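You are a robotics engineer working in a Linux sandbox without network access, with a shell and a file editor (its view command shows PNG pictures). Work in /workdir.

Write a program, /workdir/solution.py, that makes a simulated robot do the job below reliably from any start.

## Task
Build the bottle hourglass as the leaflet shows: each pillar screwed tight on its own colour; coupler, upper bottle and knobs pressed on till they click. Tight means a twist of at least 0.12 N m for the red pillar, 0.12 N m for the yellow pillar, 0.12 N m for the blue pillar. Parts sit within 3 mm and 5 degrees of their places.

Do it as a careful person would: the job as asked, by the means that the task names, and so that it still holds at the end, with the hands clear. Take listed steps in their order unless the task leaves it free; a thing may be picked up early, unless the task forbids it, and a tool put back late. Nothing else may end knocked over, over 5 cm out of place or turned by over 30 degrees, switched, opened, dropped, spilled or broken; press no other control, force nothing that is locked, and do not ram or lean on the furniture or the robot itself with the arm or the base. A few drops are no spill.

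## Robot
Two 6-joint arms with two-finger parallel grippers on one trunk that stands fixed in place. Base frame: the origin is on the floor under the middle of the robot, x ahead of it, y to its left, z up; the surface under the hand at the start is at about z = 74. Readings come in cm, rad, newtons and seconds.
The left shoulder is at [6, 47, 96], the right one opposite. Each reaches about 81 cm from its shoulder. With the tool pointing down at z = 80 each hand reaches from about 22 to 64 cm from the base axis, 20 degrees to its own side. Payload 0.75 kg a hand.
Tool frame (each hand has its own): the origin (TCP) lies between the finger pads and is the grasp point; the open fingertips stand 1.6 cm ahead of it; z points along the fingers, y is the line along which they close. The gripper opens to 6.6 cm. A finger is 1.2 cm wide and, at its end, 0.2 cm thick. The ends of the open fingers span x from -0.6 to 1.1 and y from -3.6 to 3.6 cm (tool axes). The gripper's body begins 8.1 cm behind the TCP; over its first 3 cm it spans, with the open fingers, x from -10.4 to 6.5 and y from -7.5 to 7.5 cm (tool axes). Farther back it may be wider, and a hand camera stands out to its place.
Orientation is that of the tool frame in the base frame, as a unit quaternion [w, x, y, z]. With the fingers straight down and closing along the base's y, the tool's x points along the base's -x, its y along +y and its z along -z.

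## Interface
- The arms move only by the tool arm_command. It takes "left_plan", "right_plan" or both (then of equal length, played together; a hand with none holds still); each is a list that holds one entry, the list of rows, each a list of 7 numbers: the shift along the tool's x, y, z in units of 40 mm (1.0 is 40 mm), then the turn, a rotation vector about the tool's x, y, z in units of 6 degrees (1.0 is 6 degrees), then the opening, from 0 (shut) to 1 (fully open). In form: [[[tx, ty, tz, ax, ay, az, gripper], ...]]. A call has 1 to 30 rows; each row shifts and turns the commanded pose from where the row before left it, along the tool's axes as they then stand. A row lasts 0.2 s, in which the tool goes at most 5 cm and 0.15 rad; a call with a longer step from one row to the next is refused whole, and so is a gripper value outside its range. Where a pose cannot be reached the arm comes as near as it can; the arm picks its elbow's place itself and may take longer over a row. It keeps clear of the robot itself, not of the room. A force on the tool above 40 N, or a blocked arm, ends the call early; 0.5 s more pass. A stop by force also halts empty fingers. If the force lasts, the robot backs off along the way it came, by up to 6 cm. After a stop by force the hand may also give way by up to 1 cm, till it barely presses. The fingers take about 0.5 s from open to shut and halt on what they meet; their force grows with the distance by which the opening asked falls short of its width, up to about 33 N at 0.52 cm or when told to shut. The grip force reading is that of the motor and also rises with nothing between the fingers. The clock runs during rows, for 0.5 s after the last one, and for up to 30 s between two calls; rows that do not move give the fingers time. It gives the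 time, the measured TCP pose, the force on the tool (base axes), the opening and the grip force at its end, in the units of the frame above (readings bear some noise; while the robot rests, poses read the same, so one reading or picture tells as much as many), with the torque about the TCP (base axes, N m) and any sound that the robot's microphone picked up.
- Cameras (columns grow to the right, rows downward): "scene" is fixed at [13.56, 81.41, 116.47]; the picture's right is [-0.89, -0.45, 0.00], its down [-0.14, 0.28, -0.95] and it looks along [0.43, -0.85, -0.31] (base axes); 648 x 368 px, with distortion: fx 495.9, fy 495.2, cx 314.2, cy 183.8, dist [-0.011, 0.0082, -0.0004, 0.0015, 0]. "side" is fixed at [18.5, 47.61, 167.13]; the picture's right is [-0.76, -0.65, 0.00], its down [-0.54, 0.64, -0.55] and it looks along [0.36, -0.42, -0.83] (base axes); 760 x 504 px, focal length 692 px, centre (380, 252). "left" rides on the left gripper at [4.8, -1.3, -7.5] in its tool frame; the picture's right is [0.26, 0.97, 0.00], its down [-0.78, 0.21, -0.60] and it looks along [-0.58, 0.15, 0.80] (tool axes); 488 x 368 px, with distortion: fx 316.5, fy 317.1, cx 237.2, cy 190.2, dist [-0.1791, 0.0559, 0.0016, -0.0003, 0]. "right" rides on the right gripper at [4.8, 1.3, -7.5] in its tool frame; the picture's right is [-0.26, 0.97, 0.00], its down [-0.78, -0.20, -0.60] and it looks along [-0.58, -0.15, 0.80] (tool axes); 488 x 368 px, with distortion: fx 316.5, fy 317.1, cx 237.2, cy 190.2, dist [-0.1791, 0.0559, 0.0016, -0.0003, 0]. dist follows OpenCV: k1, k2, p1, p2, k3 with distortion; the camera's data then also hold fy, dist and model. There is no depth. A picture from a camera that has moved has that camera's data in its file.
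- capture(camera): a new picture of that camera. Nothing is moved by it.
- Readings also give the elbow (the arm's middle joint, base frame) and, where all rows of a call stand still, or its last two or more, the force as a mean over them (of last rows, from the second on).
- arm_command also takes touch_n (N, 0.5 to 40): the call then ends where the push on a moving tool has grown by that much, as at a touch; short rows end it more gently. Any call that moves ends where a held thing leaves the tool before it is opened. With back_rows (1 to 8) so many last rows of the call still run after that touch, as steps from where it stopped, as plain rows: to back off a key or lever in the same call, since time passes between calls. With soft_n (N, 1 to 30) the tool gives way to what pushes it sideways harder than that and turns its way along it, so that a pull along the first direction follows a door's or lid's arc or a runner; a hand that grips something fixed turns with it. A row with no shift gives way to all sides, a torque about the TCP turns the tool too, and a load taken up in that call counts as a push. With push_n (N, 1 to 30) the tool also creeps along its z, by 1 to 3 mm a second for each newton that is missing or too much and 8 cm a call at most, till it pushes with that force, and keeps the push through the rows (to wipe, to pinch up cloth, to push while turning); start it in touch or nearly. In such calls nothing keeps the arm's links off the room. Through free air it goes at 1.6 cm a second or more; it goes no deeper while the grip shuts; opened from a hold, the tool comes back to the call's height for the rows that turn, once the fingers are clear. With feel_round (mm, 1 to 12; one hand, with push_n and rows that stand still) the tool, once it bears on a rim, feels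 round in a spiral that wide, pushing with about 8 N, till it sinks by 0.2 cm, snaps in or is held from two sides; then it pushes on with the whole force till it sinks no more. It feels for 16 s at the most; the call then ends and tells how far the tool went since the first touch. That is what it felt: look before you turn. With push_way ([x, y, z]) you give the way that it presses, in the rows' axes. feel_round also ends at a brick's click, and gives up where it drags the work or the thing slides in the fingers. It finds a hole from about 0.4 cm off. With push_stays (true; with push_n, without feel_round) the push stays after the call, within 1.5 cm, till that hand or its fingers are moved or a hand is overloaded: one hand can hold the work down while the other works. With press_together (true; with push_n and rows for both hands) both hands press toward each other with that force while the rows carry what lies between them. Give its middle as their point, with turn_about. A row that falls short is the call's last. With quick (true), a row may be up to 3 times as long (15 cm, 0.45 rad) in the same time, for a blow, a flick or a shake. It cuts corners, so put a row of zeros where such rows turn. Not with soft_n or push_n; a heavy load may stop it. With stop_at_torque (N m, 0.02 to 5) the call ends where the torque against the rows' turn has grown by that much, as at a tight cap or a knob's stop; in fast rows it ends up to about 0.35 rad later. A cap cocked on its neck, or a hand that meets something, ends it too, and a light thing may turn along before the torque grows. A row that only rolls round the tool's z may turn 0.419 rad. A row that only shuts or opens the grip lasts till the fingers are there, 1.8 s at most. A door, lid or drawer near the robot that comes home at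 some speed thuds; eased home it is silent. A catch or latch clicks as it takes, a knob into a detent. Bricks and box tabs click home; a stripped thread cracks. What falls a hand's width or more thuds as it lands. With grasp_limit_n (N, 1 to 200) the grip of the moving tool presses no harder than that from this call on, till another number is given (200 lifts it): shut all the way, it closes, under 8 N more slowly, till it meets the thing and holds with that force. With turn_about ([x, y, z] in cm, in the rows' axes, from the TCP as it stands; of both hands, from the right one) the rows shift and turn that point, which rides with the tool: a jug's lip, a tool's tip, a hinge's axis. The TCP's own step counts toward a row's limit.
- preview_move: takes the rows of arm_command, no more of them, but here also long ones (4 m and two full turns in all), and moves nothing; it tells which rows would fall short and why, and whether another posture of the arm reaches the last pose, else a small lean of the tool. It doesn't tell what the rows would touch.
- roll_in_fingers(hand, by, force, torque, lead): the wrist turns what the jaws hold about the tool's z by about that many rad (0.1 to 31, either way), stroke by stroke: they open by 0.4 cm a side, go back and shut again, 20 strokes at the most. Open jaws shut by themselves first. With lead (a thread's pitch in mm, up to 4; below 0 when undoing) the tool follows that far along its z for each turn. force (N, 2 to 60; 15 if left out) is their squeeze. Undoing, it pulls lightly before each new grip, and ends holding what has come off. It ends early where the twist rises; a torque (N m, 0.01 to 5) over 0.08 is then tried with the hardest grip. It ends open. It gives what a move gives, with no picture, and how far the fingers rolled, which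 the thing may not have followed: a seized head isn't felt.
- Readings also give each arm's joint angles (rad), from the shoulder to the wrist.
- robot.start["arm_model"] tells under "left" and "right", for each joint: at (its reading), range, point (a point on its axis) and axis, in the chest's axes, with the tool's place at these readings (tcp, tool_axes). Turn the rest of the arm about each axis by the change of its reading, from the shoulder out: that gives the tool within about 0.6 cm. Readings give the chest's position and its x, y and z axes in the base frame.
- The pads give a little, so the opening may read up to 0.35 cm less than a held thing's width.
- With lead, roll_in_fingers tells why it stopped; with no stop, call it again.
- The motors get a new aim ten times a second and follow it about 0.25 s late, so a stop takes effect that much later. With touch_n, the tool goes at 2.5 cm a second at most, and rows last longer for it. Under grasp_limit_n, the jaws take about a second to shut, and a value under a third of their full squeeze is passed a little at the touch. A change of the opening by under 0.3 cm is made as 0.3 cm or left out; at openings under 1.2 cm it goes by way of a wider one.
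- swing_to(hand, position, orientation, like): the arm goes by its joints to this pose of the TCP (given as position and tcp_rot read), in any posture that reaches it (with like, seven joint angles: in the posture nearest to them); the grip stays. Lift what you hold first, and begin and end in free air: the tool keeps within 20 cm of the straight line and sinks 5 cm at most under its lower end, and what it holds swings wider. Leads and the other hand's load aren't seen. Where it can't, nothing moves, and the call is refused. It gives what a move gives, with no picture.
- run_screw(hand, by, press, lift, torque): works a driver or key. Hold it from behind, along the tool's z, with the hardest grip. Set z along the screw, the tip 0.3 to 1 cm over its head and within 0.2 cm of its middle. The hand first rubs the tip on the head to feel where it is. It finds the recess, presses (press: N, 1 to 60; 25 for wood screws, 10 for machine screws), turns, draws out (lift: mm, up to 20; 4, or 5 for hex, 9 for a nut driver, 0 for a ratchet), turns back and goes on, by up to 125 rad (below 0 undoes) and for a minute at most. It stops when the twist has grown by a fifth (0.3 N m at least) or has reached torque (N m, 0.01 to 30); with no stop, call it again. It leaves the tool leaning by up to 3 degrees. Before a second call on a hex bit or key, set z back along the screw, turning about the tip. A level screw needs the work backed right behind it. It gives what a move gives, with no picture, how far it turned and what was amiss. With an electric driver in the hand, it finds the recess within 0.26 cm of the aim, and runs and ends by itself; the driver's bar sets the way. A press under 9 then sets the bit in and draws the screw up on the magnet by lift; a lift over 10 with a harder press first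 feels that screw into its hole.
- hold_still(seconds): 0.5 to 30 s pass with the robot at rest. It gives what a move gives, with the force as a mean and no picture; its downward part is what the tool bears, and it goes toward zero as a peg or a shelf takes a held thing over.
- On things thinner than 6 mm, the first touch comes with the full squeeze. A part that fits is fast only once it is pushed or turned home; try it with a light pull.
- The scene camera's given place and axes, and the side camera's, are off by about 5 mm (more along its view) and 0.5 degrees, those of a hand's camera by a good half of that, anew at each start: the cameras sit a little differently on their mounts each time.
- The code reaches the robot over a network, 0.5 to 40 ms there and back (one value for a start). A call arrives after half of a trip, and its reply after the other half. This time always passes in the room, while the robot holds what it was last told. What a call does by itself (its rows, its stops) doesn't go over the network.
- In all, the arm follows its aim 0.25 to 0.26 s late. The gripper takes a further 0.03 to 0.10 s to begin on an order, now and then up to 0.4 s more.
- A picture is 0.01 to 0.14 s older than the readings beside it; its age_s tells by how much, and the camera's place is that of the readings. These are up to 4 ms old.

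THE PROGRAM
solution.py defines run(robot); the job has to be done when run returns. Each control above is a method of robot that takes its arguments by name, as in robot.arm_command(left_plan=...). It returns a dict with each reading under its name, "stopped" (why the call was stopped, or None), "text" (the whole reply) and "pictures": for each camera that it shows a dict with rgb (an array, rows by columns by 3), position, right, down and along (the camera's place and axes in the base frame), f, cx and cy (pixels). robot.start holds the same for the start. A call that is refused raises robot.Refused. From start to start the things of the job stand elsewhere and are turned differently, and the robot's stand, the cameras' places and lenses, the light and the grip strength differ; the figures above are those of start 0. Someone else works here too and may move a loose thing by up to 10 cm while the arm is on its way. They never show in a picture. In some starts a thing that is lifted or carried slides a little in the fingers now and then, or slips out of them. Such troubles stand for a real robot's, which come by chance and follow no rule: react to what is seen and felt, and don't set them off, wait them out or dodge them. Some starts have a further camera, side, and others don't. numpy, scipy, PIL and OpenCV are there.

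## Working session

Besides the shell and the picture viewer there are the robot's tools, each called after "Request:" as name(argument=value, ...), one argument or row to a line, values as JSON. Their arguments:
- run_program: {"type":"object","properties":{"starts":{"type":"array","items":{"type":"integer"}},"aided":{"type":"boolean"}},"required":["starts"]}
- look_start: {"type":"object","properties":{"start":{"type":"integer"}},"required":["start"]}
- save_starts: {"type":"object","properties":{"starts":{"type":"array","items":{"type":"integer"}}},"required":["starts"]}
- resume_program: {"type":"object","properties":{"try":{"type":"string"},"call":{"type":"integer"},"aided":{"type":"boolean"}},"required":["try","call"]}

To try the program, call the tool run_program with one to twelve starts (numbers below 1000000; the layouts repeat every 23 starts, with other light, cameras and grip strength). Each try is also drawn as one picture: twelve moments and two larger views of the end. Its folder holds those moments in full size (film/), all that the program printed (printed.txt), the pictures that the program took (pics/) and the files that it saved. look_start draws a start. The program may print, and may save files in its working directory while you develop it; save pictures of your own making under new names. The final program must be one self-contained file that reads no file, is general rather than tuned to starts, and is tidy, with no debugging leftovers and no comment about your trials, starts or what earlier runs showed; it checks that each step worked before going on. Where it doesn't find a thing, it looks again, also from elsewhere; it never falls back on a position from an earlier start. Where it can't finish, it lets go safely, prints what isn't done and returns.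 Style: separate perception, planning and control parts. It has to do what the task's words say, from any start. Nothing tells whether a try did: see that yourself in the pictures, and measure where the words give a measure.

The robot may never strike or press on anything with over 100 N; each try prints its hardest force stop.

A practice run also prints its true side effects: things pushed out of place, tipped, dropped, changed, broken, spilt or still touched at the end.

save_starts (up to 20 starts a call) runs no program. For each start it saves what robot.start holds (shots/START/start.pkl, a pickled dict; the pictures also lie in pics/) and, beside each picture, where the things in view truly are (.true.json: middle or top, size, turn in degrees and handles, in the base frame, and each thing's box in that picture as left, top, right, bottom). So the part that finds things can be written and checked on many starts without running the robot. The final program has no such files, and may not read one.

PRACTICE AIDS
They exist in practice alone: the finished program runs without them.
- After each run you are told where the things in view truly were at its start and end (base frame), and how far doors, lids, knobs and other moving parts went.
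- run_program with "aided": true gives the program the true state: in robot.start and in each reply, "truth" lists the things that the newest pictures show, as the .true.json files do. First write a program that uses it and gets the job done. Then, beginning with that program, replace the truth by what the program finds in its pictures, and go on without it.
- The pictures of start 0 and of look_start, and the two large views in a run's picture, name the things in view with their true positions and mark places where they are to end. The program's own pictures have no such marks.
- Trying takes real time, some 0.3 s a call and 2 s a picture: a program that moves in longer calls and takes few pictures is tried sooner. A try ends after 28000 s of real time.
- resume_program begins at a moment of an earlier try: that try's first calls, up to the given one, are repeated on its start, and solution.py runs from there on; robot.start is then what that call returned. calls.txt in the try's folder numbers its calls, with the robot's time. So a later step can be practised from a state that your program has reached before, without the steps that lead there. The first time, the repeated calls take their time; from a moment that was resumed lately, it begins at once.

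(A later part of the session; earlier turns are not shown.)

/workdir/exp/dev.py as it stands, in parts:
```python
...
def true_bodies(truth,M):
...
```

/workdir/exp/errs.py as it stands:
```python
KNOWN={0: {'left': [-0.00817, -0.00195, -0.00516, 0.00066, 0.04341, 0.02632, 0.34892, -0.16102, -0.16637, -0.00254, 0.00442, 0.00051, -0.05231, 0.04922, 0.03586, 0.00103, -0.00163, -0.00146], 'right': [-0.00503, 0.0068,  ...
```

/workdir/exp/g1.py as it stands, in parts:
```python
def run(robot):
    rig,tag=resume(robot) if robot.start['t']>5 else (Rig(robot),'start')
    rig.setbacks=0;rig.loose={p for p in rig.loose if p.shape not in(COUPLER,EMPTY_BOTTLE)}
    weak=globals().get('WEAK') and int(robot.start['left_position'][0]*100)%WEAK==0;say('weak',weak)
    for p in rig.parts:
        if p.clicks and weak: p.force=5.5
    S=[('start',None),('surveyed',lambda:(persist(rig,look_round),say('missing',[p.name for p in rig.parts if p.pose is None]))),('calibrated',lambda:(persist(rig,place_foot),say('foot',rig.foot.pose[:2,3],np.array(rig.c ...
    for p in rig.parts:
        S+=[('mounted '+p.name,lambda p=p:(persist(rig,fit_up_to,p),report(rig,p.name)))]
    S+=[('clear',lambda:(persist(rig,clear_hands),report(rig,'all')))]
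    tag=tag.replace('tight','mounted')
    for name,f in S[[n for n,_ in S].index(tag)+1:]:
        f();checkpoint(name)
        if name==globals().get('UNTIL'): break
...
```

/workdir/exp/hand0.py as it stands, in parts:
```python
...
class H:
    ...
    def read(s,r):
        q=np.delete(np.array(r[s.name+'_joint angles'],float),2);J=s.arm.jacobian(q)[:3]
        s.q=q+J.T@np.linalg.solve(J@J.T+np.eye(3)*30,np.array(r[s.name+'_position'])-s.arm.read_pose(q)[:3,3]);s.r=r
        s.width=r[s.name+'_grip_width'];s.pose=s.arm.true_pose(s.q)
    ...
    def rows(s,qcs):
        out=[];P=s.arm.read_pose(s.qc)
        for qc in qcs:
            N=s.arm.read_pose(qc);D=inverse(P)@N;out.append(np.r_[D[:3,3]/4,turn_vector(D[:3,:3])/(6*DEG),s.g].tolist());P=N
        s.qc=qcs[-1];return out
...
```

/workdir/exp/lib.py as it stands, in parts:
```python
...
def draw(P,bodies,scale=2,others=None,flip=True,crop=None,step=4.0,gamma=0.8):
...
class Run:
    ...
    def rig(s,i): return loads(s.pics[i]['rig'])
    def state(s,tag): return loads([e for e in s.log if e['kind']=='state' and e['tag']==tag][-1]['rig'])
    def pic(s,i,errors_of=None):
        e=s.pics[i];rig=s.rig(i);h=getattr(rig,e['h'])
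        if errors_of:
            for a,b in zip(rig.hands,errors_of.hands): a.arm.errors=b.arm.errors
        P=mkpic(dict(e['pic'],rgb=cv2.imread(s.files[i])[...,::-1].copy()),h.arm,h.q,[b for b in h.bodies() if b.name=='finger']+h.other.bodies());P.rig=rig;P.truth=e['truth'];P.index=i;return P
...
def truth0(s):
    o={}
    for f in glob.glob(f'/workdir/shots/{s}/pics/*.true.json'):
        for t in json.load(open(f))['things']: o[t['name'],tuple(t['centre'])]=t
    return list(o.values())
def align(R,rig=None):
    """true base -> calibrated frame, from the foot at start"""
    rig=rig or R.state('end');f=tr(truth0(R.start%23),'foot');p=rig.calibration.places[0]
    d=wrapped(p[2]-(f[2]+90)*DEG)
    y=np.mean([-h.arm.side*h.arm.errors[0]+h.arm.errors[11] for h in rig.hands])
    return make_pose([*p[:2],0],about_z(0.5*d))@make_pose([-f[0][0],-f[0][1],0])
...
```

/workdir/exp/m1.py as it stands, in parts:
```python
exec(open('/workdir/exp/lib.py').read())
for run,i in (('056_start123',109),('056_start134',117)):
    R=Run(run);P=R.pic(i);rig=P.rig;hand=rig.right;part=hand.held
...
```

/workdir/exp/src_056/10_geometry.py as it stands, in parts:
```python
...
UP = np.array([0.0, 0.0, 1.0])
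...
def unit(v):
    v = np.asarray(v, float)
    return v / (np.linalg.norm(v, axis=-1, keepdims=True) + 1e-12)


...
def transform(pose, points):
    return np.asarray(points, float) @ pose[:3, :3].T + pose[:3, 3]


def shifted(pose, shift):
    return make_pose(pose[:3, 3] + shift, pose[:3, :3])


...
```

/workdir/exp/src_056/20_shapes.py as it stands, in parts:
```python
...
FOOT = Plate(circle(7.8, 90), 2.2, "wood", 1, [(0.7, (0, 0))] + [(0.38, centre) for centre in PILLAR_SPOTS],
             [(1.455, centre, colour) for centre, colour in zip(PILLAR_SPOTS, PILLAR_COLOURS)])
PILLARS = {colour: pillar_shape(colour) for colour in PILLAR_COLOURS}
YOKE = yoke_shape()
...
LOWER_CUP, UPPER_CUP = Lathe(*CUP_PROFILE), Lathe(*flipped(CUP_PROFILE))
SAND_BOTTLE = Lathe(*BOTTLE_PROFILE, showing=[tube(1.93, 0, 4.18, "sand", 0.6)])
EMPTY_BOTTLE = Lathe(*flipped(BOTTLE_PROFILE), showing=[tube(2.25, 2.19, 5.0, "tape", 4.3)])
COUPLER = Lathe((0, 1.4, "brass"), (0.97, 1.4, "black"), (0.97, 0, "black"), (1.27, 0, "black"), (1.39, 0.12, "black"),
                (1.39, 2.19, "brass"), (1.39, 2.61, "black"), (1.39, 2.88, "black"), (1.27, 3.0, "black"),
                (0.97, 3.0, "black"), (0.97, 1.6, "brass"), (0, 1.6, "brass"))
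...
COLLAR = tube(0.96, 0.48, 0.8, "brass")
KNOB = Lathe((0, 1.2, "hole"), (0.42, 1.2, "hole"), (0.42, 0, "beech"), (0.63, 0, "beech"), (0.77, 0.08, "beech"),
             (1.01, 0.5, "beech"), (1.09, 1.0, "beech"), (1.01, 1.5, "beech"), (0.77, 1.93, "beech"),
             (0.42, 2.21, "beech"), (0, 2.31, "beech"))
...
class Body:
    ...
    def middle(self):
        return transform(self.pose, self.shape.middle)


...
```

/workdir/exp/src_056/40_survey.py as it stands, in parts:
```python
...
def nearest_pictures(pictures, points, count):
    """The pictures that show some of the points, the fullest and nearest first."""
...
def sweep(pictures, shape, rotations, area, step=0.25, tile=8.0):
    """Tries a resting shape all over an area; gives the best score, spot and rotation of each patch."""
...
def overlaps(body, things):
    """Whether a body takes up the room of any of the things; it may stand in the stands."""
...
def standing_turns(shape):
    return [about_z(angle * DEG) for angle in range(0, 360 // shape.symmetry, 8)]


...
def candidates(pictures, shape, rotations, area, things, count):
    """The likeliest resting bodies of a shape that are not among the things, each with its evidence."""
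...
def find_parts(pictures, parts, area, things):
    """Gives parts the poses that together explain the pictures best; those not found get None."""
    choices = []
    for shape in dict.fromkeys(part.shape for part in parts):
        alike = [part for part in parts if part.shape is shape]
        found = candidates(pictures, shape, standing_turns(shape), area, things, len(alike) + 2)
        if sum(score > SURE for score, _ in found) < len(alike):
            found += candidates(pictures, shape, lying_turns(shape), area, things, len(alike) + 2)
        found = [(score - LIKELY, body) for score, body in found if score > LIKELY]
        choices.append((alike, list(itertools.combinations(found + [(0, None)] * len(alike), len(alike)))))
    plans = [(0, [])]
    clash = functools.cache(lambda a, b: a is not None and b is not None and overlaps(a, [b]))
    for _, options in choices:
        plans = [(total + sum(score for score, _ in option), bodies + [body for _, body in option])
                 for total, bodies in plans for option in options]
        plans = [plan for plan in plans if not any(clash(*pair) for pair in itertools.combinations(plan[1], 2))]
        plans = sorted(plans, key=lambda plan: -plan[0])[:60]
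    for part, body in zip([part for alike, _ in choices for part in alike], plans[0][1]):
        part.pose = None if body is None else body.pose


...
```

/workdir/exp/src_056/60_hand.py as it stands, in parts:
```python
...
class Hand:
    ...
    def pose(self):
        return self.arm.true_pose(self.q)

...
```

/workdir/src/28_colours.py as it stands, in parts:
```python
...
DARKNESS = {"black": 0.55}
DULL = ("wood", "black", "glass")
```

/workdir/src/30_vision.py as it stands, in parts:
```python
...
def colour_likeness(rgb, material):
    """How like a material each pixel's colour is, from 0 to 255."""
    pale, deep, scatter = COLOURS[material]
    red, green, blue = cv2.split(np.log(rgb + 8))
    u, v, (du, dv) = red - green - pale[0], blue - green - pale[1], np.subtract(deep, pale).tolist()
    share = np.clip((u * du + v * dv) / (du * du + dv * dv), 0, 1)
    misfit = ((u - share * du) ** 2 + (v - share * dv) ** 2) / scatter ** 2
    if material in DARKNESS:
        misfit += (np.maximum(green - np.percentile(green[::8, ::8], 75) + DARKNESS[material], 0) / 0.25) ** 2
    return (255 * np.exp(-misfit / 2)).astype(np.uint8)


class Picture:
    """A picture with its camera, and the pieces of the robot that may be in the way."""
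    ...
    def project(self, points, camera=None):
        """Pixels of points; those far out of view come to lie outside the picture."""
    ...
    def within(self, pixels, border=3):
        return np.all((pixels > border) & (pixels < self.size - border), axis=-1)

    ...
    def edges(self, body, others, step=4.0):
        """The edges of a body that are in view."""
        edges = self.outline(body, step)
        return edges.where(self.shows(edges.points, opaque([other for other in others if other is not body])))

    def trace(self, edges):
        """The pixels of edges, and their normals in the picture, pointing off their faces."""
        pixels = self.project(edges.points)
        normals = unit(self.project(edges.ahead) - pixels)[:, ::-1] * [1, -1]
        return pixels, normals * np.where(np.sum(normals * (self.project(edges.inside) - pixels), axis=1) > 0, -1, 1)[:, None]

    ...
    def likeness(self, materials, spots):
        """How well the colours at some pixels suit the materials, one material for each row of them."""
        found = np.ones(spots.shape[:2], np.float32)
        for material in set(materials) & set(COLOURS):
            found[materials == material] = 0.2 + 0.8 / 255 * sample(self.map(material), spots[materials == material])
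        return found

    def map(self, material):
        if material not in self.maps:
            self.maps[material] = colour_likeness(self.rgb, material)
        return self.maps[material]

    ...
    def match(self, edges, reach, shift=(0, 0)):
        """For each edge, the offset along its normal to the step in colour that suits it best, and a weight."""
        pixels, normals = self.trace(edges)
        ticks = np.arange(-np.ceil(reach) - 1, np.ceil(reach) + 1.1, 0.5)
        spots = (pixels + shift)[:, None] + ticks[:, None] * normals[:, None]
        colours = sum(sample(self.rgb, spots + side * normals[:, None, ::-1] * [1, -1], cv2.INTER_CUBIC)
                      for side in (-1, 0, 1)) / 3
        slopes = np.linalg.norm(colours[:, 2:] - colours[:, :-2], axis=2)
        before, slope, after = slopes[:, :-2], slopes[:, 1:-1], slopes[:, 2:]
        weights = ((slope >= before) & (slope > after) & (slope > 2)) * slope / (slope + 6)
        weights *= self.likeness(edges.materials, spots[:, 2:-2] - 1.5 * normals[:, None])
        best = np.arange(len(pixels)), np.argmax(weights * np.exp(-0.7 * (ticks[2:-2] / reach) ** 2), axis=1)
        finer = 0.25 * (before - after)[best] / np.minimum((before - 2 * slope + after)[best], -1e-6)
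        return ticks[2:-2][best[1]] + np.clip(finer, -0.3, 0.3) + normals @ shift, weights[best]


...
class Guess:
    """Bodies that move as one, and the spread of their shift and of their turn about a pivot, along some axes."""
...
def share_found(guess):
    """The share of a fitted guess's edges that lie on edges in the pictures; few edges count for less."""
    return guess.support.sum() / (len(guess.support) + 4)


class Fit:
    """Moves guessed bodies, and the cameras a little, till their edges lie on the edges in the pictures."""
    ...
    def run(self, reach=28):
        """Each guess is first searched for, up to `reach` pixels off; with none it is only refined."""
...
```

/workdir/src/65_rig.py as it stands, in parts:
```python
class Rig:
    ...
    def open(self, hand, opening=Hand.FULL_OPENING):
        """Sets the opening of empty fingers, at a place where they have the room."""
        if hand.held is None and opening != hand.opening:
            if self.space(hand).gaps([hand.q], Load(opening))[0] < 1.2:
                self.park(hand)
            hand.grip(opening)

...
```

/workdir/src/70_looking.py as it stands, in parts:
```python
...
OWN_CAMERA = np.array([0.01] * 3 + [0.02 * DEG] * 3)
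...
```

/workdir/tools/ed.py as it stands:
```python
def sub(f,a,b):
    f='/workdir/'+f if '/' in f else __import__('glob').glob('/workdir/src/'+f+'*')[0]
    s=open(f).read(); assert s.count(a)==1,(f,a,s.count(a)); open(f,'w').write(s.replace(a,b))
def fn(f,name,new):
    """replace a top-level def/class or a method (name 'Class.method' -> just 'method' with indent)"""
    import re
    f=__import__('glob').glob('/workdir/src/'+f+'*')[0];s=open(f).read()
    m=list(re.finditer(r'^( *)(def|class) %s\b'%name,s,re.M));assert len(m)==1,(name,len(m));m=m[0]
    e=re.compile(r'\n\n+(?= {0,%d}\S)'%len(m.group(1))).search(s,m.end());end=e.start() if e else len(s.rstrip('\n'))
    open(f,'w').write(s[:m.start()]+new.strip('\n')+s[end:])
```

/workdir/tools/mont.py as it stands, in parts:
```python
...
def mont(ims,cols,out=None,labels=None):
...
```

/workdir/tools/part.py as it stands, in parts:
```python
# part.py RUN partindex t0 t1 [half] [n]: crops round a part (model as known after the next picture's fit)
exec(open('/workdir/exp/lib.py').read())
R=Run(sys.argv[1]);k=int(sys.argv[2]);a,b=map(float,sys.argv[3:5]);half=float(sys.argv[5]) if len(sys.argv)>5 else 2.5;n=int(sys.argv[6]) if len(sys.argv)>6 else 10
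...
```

View /workdir/v/a.png

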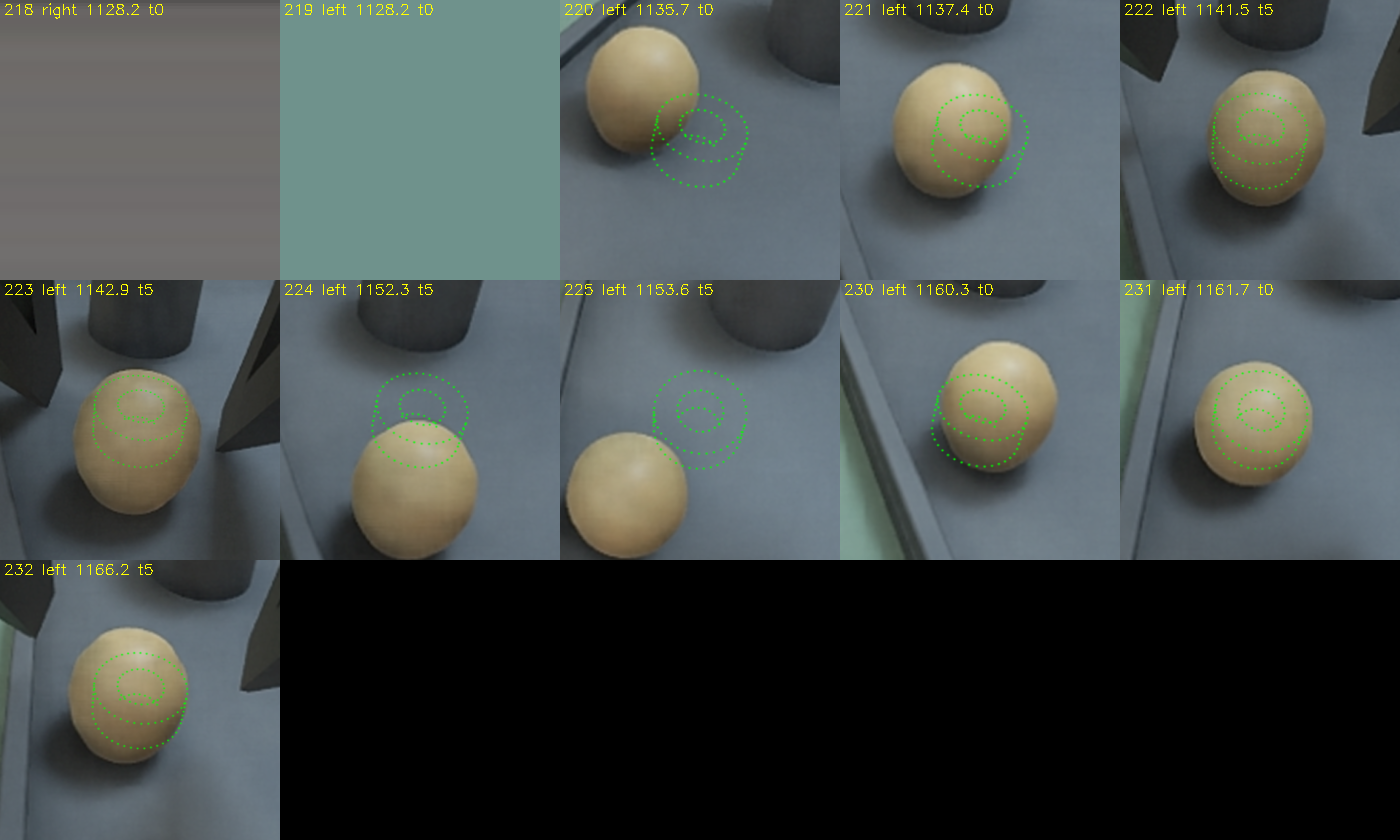

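```bash
cd /workdir; cp src/30_vision.py exp/old_vision.py; python - <<'E'
exec(open('/workdir/tools/ed.py').read())
sub('30','''        """For each edge, the offset along its normal to the step in colour that suits it best, and a weight."""
        pixels, normals = self.trace(edges)
        ticks = np.arange(-np.ceil(reach) - 1, np.ceil(reach) + 1.1, 0.5)''','''        """For each edge, the offset along its normal to the step in colour that suits it best, and a weight.

        A step counts by how much it stands out from the shading beside it.
        """
        pixels, normals = self.trace(edges)
        ticks = np.arange(-np.ceil(reach) - 3, np.ceil(reach) + 3.1, 0.5)''')
sub('30','''        before, slope, after = slopes[:, :-2], slopes[:, 1:-1], slopes[:, 2:]
        weights = ((slope >= before) & (slope > after) & (slope > 2)) * slope / (slope + 6)
        weights *= self.likeness(edges.materials, spots[:, 2:-2] - 1.5 * normals[:, None])
        best = np.arange(len(pixels)), np.argmax(weights * np.exp(-0.7 * (ticks[2:-2] / reach) ** 2), axis=1)
''','''        before, slope, after, ticks = slopes[:, 4:-6], slopes[:, 5:-5], slopes[:, 6:-4], ticks[6:-6]
        step = np.maximum(slope - np.minimum(slopes[:, :-10], slopes[:, 10:]) - 1, 0)
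        weights = ((slope >= before) & (slope > after)) * step / (step + 4)
        weights *= self.likeness(edges.materials, spots[:, 6:-6] - 1.5 * normals[:, None])
        best = np.arange(len(pixels)), np.argmax(weights * np.exp(-0.7 * (ticks / reach) ** 2), axis=1)
''')
sub('30','return ticks[2:-2][best[1]]','return ticks[best[1]]')
E
cat > exp/m8.py <<'E'
exec(open('/workdir/exp/lib.py').read())
new=Picture.match;ns=dict(globals());exec(open('/workdir/exp/old_vision.py').read(),ns);old=ns['Picture'].match
import multiprocessing
NAMES={id(v):k for k,v in globals().items() if isinstance(v,(Lathe,Plate))};NAMES.update({id(v):'PILLAR' for v in PILLARS.values()})
def job(n):
    R=Run(n);rows=[]
    for i in range(44,len(R.pics)-1,5):
        P=R.pic(i);rig=P.rig
        for b in rig.things:
            if isinstance(b.shape,Convex) or b.name=='stand' or np.linalg.norm(b.middle-P.camera[:3,3])>13+0.5*b.shape.height+b.shape.radius*(b.shape is FOOT): continue
            if len(P.edges(b,rig.things).points)<30: continue
            p0=b.pose.copy();out=[];sh=b.shape
            for case in range(3):
                if case==2:
                    if sh not in(KNOB,COLLAR) or b in rig.frame or b is rig.left.held: out+=[np.nan]*2;continue
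                    b.shape=COLLAR if sh is KNOB else KNOB
                for m in (old,new):
                    Picture.match=m;b.pose=shifted(p0,(case==1)*2.6*unit(np.cross(UP,p0[:3,3]-P.camera[:3,3])))
                    g=Guess([b],np.array([.3,.3,.3,.02,.02,.02]))
                    for r in (28,2): Fit([copy.copy(P)],[g],rig.things,OWN_CAMERA).run(r)
                    out.append(share_found(g) if len(g.support)>25 else np.nan)
            b.pose=p0;b.shape=sh;rows.append((NAMES[id(sh)],*out))
    return rows
with multiprocessing.Pool(2) as pool: rows=sum(pool.map(job,['055_start101','055_start107','056_start118','056_start119','056_start134','057_start236','057_start237','057_start248']),[])
for n in dict.fromkeys(r[0] for r in rows):
    a=np.array([r[1:] for r in rows if r[0]==n],float);f=lambda k,p:np.nanpercentile(a[:,k],p) if np.isfinite(a[:,k]).any() else ''
    print(n[:7],len(a),'true',f(0,[5,20,50]),f(1,[5,20,50]),'chance',f(2,[50,90]),f(3,[50,90]),'imp',f(4,[50,95]),f(5,[50,95]))
E
time python exp/m8.py
```

```text
PILLAR 410 true [0.59 0.69 0.77] [0.57 0.68 0.76] chance [0.25 0.4 ] [0.22 0.37] imp  
FOOT 44 true [0.66 0.78 0.84] [0.63 0.77 0.83] chance [0.23 0.31] [0.19 0.26] imp  
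SAND_BO 12 true [0.54 0.69 0.73] [0.52 0.68 0.69] chance [0.46 0.58] [0.41 0.52] imp  
COUPLER 16 true [0.57 0.67 0.71] [0.57 0.65 0.69] chance [0.29 0.4 ] [0.27 0.38] imp  
UPPER_C 18 true [0.52 0.69 0.74] [0.55 0.69 0.72] chance [0.29 0.47] [0.24 0.41] imp  
EMPTY_B 25 true [0.59 0.67 0.76] [0.53 0.64 0.71] chance [0.34 0.46] [0.27 0.43] imp  
YOKE 23 true [0.71 0.77 0.84] [0.68 0.74 0.81] chance [0.27 0.39] [0.23 0.34] imp  
COLLAR 45 true [0.48 0.58 0.65] [0.49 0.56 0.64] chance [0.24 0.45] [0.2  0.39] imp [0.23 0.31] [0.22 0.31]
KNOB 39 true [0.63 0.74 0.84] [0.62 0.73 0.82] chance [0.23 0.39] [0.2  0.34] imp [0.43 0.49] [0.32 0.43]
LOWER_C 8 true [0.42 0.46 0.54] [0.39 0.44 0.48] chance [0.36 0.47] [0.34 0.43] imp  
real	2m42.203s
user	5m17.551s
sys	0m2.537s
```

```bash
cd /workdir; cat > exp/m6.py <<'E'
exec(open('/workdir/exp/lib.py').read())
for n in ('057_start236',):
    R=Run(n);t=[e for e in R.log if e['kind']=='state' and e['tag']=='surveyed'][0]['t'];S=R.state('surveyed')
    hs=[p['h'][0] for p in R.pics if p['t']<=t];k=''.join(hs).index('rl')+1
    T=true_bodies(truth0(R.start%23),align(R,S));ims=[];print(''.join(hs))
    for p in S.parts: p.pose=None
    I=[i for i in range(k,len(hs)) if hs[i]=='l'];P=[R.pic(i) for i in I][:9]
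    near=lambda b:min(T,key=lambda t:np.linalg.norm(t.middle-b.middle))
    for sh in (COLLAR,KNOB):
        print([(round(float(s),2),sp.round(1).tolist()) for s,sp,_ in sweep(P,sh,standing_turns(sh),[(31,71),(2,50)])[:8]])
        print(n,[('%.2f'%s,near(b).name[:6],'%.1f'%np.linalg.norm(near(b).middle-b.middle),b.middle[:2].round().tolist()) for s,b in candidates(P,sh,standing_turns(sh),[(31,71),(2,50)],S.things,5)])
    c=[b for b in T if b.shape is COLLAR and b.middle[0]<40.5][0];print(c.middle,[(b.name,overlaps(c,[b])) for b in S.things if overlaps(c,[b])])
    ims=[draw(p,[c],3,S.things,crop=(c.middle,4,250)) for p in P if p.within(p.project(c.middle))];mont(ims,5,'/workdir/v/a.png')
E
python exp/m6.py
```

```text
lllllllrrrrrrrlllllllllllllllllllllllllllrrrrrrrrr
[(0.57, [55.1, 29.4]), (0.54, [61.4, 16.9]), (0.54, [43.4, 17.6]), (0.5, [60.6, 34.9]), (0.48, [42.9, 26.4]), (0.48, [43.1, 18.1]), (0.47, [62.1, 3.1]), (0.45, [39.1, 22.6])]
057_start236 [('0.64', 'brass ', '0.7', [56.0, 29.0]), ('0.60', 'ball k', '1.9', [61.0, 17.0]), ('0.65', 'ball k', '1.5', [43.0, 18.0]), ('0.66', 'ball k', '1.7', [61.0, 35.0]), ('0.58', 'brass ', '0.6', [43.0, 26.0])]
[(0.6, [42.9, 18.1]), (0.58, [60.4, 17.4]), (0.56, [59.9, 34.9]), (0.53, [42.9, 17.9]), (0.24, [62.9, 4.1]), (0.22, [63.1, 3.6]), (0.2, [50.1, 4.4]), (0.19, [61.9, 3.1])]
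057_start236 [('0.70', 'ball k', '0.6', [43.0, 18.0]), ('0.65', 'ball k', '0.8', [61.0, 17.0]), ('0.69', 'ball k', '0.7', [60.0, 35.0]), ('0.21', 'brass ', '0.2', [43.0, 26.0]), ('0.22', 'brass ', '0.2', [55.0, 29.0])]
[39.18 22.62 74.4 ] []
```

View /workdir/v/a.png

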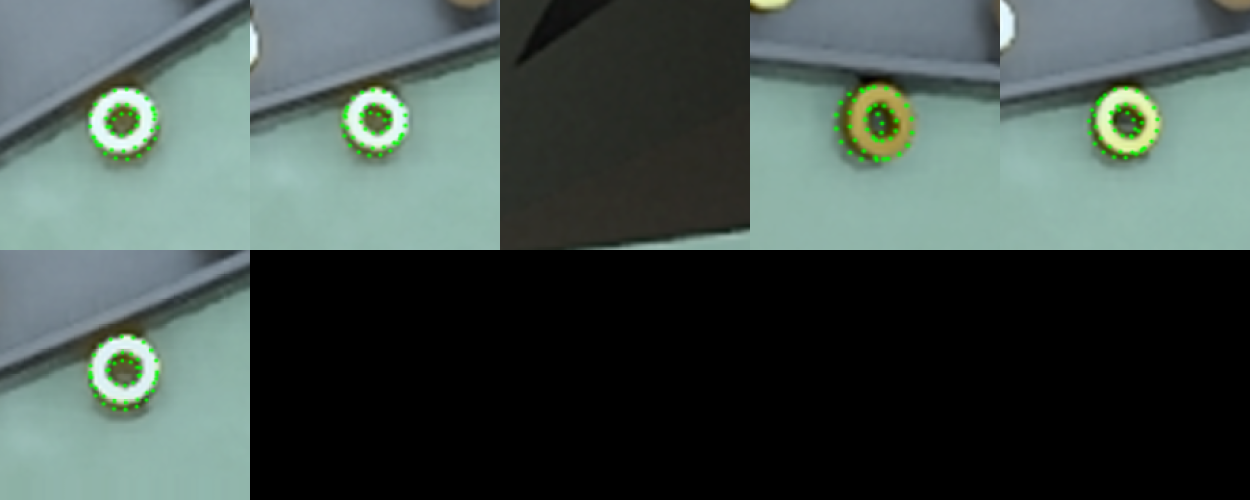

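```bash
cd /workdir; python - <<'E'
exec(open('/workdir/tools/ed.py').read())
sub('30','''    return (255 * np.exp(-misfit / 2)).astype(np.uint8)''','''    if material in SHINY:
        misfit *= np.clip((235 - rgb[..., 1]) / 30, 0, 1)
    return (255 * np.exp(-misfit / 2)).astype(np.uint8)''')
sub('28','''DULL = ("wood", "black", "glass")''','''DULL, SHINY = ("wood", "black", "glass"), ("brass",)''')
sub('40','found = candidates(pictures, shape, standing_turns(shape), area, things, len(alike) + 2)','found = candidates(pictures, shape, standing_turns(shape), area, things, 2 * len(alike) + 2)')
E
cat > exp/m6.py <<'E'
exec(open('/workdir/exp/lib.py').read())
import multiprocessing
def job(n):
    R=Run(n);t=[e for e in R.log if e['kind']=='state' and e['tag']=='surveyed'][0]['t'];S=R.state('surveyed')
    hs=[p['h'][0] for p in R.pics if p['t']<=t];k=''.join(hs).index('rl')+1
    T=true_bodies(truth0(R.start%23),align(R,S));rows=[]
    for p in S.parts: p.pose=None
    for h,shapes,area in (('l',(COLLAR,KNOB,YOKE),(2,50)),('r',(COUPLER,LOWER_CUP,UPPER_CUP,SAND_BOTTLE,EMPTY_BOTTLE),(-50,-2))):
        P=[R.pic(i) for i in range(k,len(hs)) if hs[i]==h][:9]
        for j,sh in enumerate(shapes):
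            for s,b in candidates(P,sh,standing_turns(sh),[(31,71),area],S.things,8 if sh in(COLLAR,KNOB) else 4):
                ok=any(t.shape is sh and np.linalg.norm(t.middle-b.middle)<1.3 for t in T)
                ch=[copy.copy(p) for p in nearest_pictures(P,transform(b.pose,b.shape.points[::3]),4)];g=Guess([b],np.array([.1,.1,.03,.005,.005,.02]));Fit(ch,[g],S.things).run(3)
                rows.append((h+str(j),ok,s,share_found(g)))
    return rows
with multiprocessing.Pool(2) as pool: rows=sum(pool.map(job,[os.path.basename(d) for d in sorted(glob.glob('/workdir/runs/05[67]*'))]),[])
for n in dict.fromkeys(r[0] for r in rows):
    t=np.array([r[2:] for r in rows if r[0]==n and r[1]]);f=np.array([r[2:] for r in rows if r[0]==n and not r[1]])
    print(n,len(t),'ev true',np.percentile(t[:,0],[0,10,50]),'false',np.percentile(f[:,0],[50,90,100]),'| share true',np.percentile(t[:,1],[0,10,50]),'false',np.percentile(f[:,1],[50,90,100]))
E
time python exp/m6.py
```

```text
l0 56 ev true [0.61 0.71 0.77] false [0.5  0.58 0.66] | share true [0.69 0.79 0.84] false [0.48 0.55 0.59]
l1 52 ev true [0.27 0.64 0.71] false [0.35 0.46 0.51] | share true [0.4  0.66 0.8 ] false [0.37 0.5  0.56]
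l2 19 ev true [0.64 0.68 0.75] false [0.38 0.46 0.47] | share true [0.81 0.84 0.87] false [0.36 0.45 0.51]
r0 17 ev true [0.42 0.53 0.62] false [0.4  0.5  0.53] | share true [0.44 0.52 0.66] false [0.4  0.47 0.49]
r1 17 ev true [0.61 0.7  0.76] false [0.26 0.62 0.65] | share true [0.61 0.7  0.79] false [0.27 0.58 0.63]
r2 17 ev true [0.62 0.68 0.76] false [0.67 0.73 0.75] | share true [0.73 0.76 0.8 ] false [0.69 0.78 0.8 ]
r3 17 ev true [0.59 0.62 0.64] false [0.49 0.58 0.61] | share true [0.57 0.61 0.71] false [0.41 0.49 0.53]
r4 17 ev true [0.54 0.59 0.63] false [0.45 0.49 0.56] | share true [0.61 0.67 0.71] false [0.36 0.42 0.48]
real	2m20.230s
user	4m21.537s
sys	0m0.858s
```

```bash
cd /workdir; sed -n 1,118p src/20_shapes.py
```

```text
# ======================================================================================
# Models
# ======================================================================================

LEFT, RIGHT = 1, -1
TABLE = 74.0
TRAY_FLOOR = 74.6
PILLAR_CIRCLE = 5.6
PILLAR_COLOURS = ("red", "yellow", "blue")


def along_polyline(corners, spacing):
    """Points about evenly spread along a chain of corners."""
    corners = np.asarray(corners, float)
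    return np.vstack([np.linspace(a, b, int(np.linalg.norm(b - a) / spacing) + 1, endpoint=False)
                      for a, b in zip(corners, corners[1:])] + [corners[-1:]])


def circle(radius, count, centre=(0, 0)):
    angles = np.arange(count) * 2 * np.pi / count
    return np.c_[np.cos(angles), np.sin(angles)] * radius + centre


def rectangle(x0, x1, y0, y1):
    return np.array([(x0, y0), (x1, y0), (x1, y1), (x0, y1)], float)


def at_height(points, height):
    return np.c_[points, np.full(len(points), height)]


class Outline:
    """The signed distance to polygons in a plane, read from a table."""

    CELL = 0.03

    def __init__(self, *polygons):
        self.low, self.high = polygons[0].min(0) - 1.5, polygons[0].max(0) + 1.5
        mask = np.zeros(((self.high - self.low) / self.CELL + 2).astype(int)[::-1], np.uint8)
        cv2.fillPoly(mask, [np.round((p - self.low) / self.CELL).astype(np.int32) for p in polygons], 1)
        self.table = self.CELL * (cv2.distanceTransform(1 - mask, cv2.DIST_L2, 0)
                                  - cv2.distanceTransform(mask, cv2.DIST_L2, 0))

    def distance(self, u, v):
        near_u, near_v = np.clip(u, self.low[0], self.high[0]), np.clip(v, self.low[1], self.high[1])
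        rows, columns = (near_v - self.low[1]) / self.CELL + 0.5, (near_u - self.low[0]) / self.CELL + 0.5
        return self.table[rows.astype(int), columns.astype(int)] + np.hypot(u - near_u, v - near_v)


class Convex:
    """The convex hull of some corners."""

    def __init__(self, corners, spacing=None):
        self.points = corners = np.asarray(corners, float)
        self.looks, self.clear, self.middle = [self], False, corners.mean(0)
        hull = ConvexHull(corners)
        self.planes = np.unique(hull.equations.round(4), axis=0)
        if spacing:
            shares = np.array([(a, b, 24 - a - b) for a in range(25) for b in range(25 - a)]) / 24
            dense = np.vstack([shares @ corners[face] for face in hull.simplices])
            kept = np.unique(np.round(dense / spacing), axis=0, return_index=True)[1]
            self.points = np.vstack([corners, dense[kept]])

    def distance(self, points):
        return (points @ self.planes[:, :3].T + self.planes[:, 3]).max(-1)


def box(xs, ys, zs, spacing=None):
    return Convex(list(itertools.product(xs, ys, zs)), spacing)


class Lathe:
    """A turned shape. Its profile lists radius, height and the material from there to the next."""

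    symmetry = 48

    def __init__(self, *profile, showing=()):
        self.profile = np.array([corner[:2] for corner in profile], float)
        self.materials = [corner[2] for corner in profile]
        self.radius, self.height = self.profile.max(0)
        self.middle = UP * self.height / 2
        self.looks, self.clear = [self, *showing], "glass" in self.materials
        self.outline = Outline(np.vstack([self.profile, self.profile[:1], self.profile[:1] * [-1, 1],
                                          self.profile[::-1] * [-1, 1], self.profile[:1] * [-1, 1]]))
        self.points = np.vstack([at_height(circle(r, int(r * 7) + 4), z)
                                 for r, z in along_polyline(self.profile, 1.0)])

    def distance(self, points):
        return self.outline.distance(np.hypot(points[..., 0], points[..., 1]), points[..., 2])


class Plate:
    """A flat shape with round holes, each as radius and centre, and round spots of other materials."""

    def __init__(self, corners, height, material, symmetry=1, holes=(), spots=(), showing=()):
        self.corners, self.height, self.material, self.symmetry = corners, height, material, symmetry
        self.holes, self.spots, self.looks, self.clear = list(holes), list(spots), [self, *showing], False
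        self.radius, self.middle = np.linalg.norm(corners, axis=1).max(), UP * height / 2
        self.outline = Outline(corners, *[circle(r, 24, centre) for r, centre in holes])
        rim = along_polyline(np.vstack([corners, corners[:1]]), 1.0)
        self.points = np.vstack([at_height(rim, 0), at_height(rim, height)])

    def distance(self, points):
        across = self.outline.distance(points[..., 0], points[..., 1])
        return np.maximum(across, np.abs(points[..., 2] - self.height / 2) - self.height / 2)


def tube(outer, inner, height, material, base=0.0):
    return Lathe((inner, base, material), (outer, base, material), (outer, height, material), (inner, height, material))


def flipped(profile):
    """The profile of a turned shape that stands on its head."""
    height = max(z for _, z, _ in profile)
    return [(r, height - z, below[2]) for (r, z, _), below in zip(profile, profile[-1:] + profile[:-1])][::-1]
```

```bash
cd /workdir && wc -l src/* && ls runs | tail -15
```

```text
    20 src/00_head.py
    97 src/10_geometry.py
   215 src/20_shapes.py
   147 src/25_arm.py
    12 src/28_colours.py
   313 src/30_vision.py
    93 src/35_calibration.py
   161 src/40_survey.py
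   223 src/50_planning.py
   230 src/55_parts.py
   276 src/60_hand.py
    77 src/65_rig.py
   189 src/70_looking.py
   413 src/75_steps.py
    16 src/90_run.py
  2482 total
056_start118
056_start119
056_start123
056_start127
056_start134
056_start136
057_start231
057_start235
057_start236
057_start237
057_start246
057_start247
057_start248
057_start250
057_start252
```

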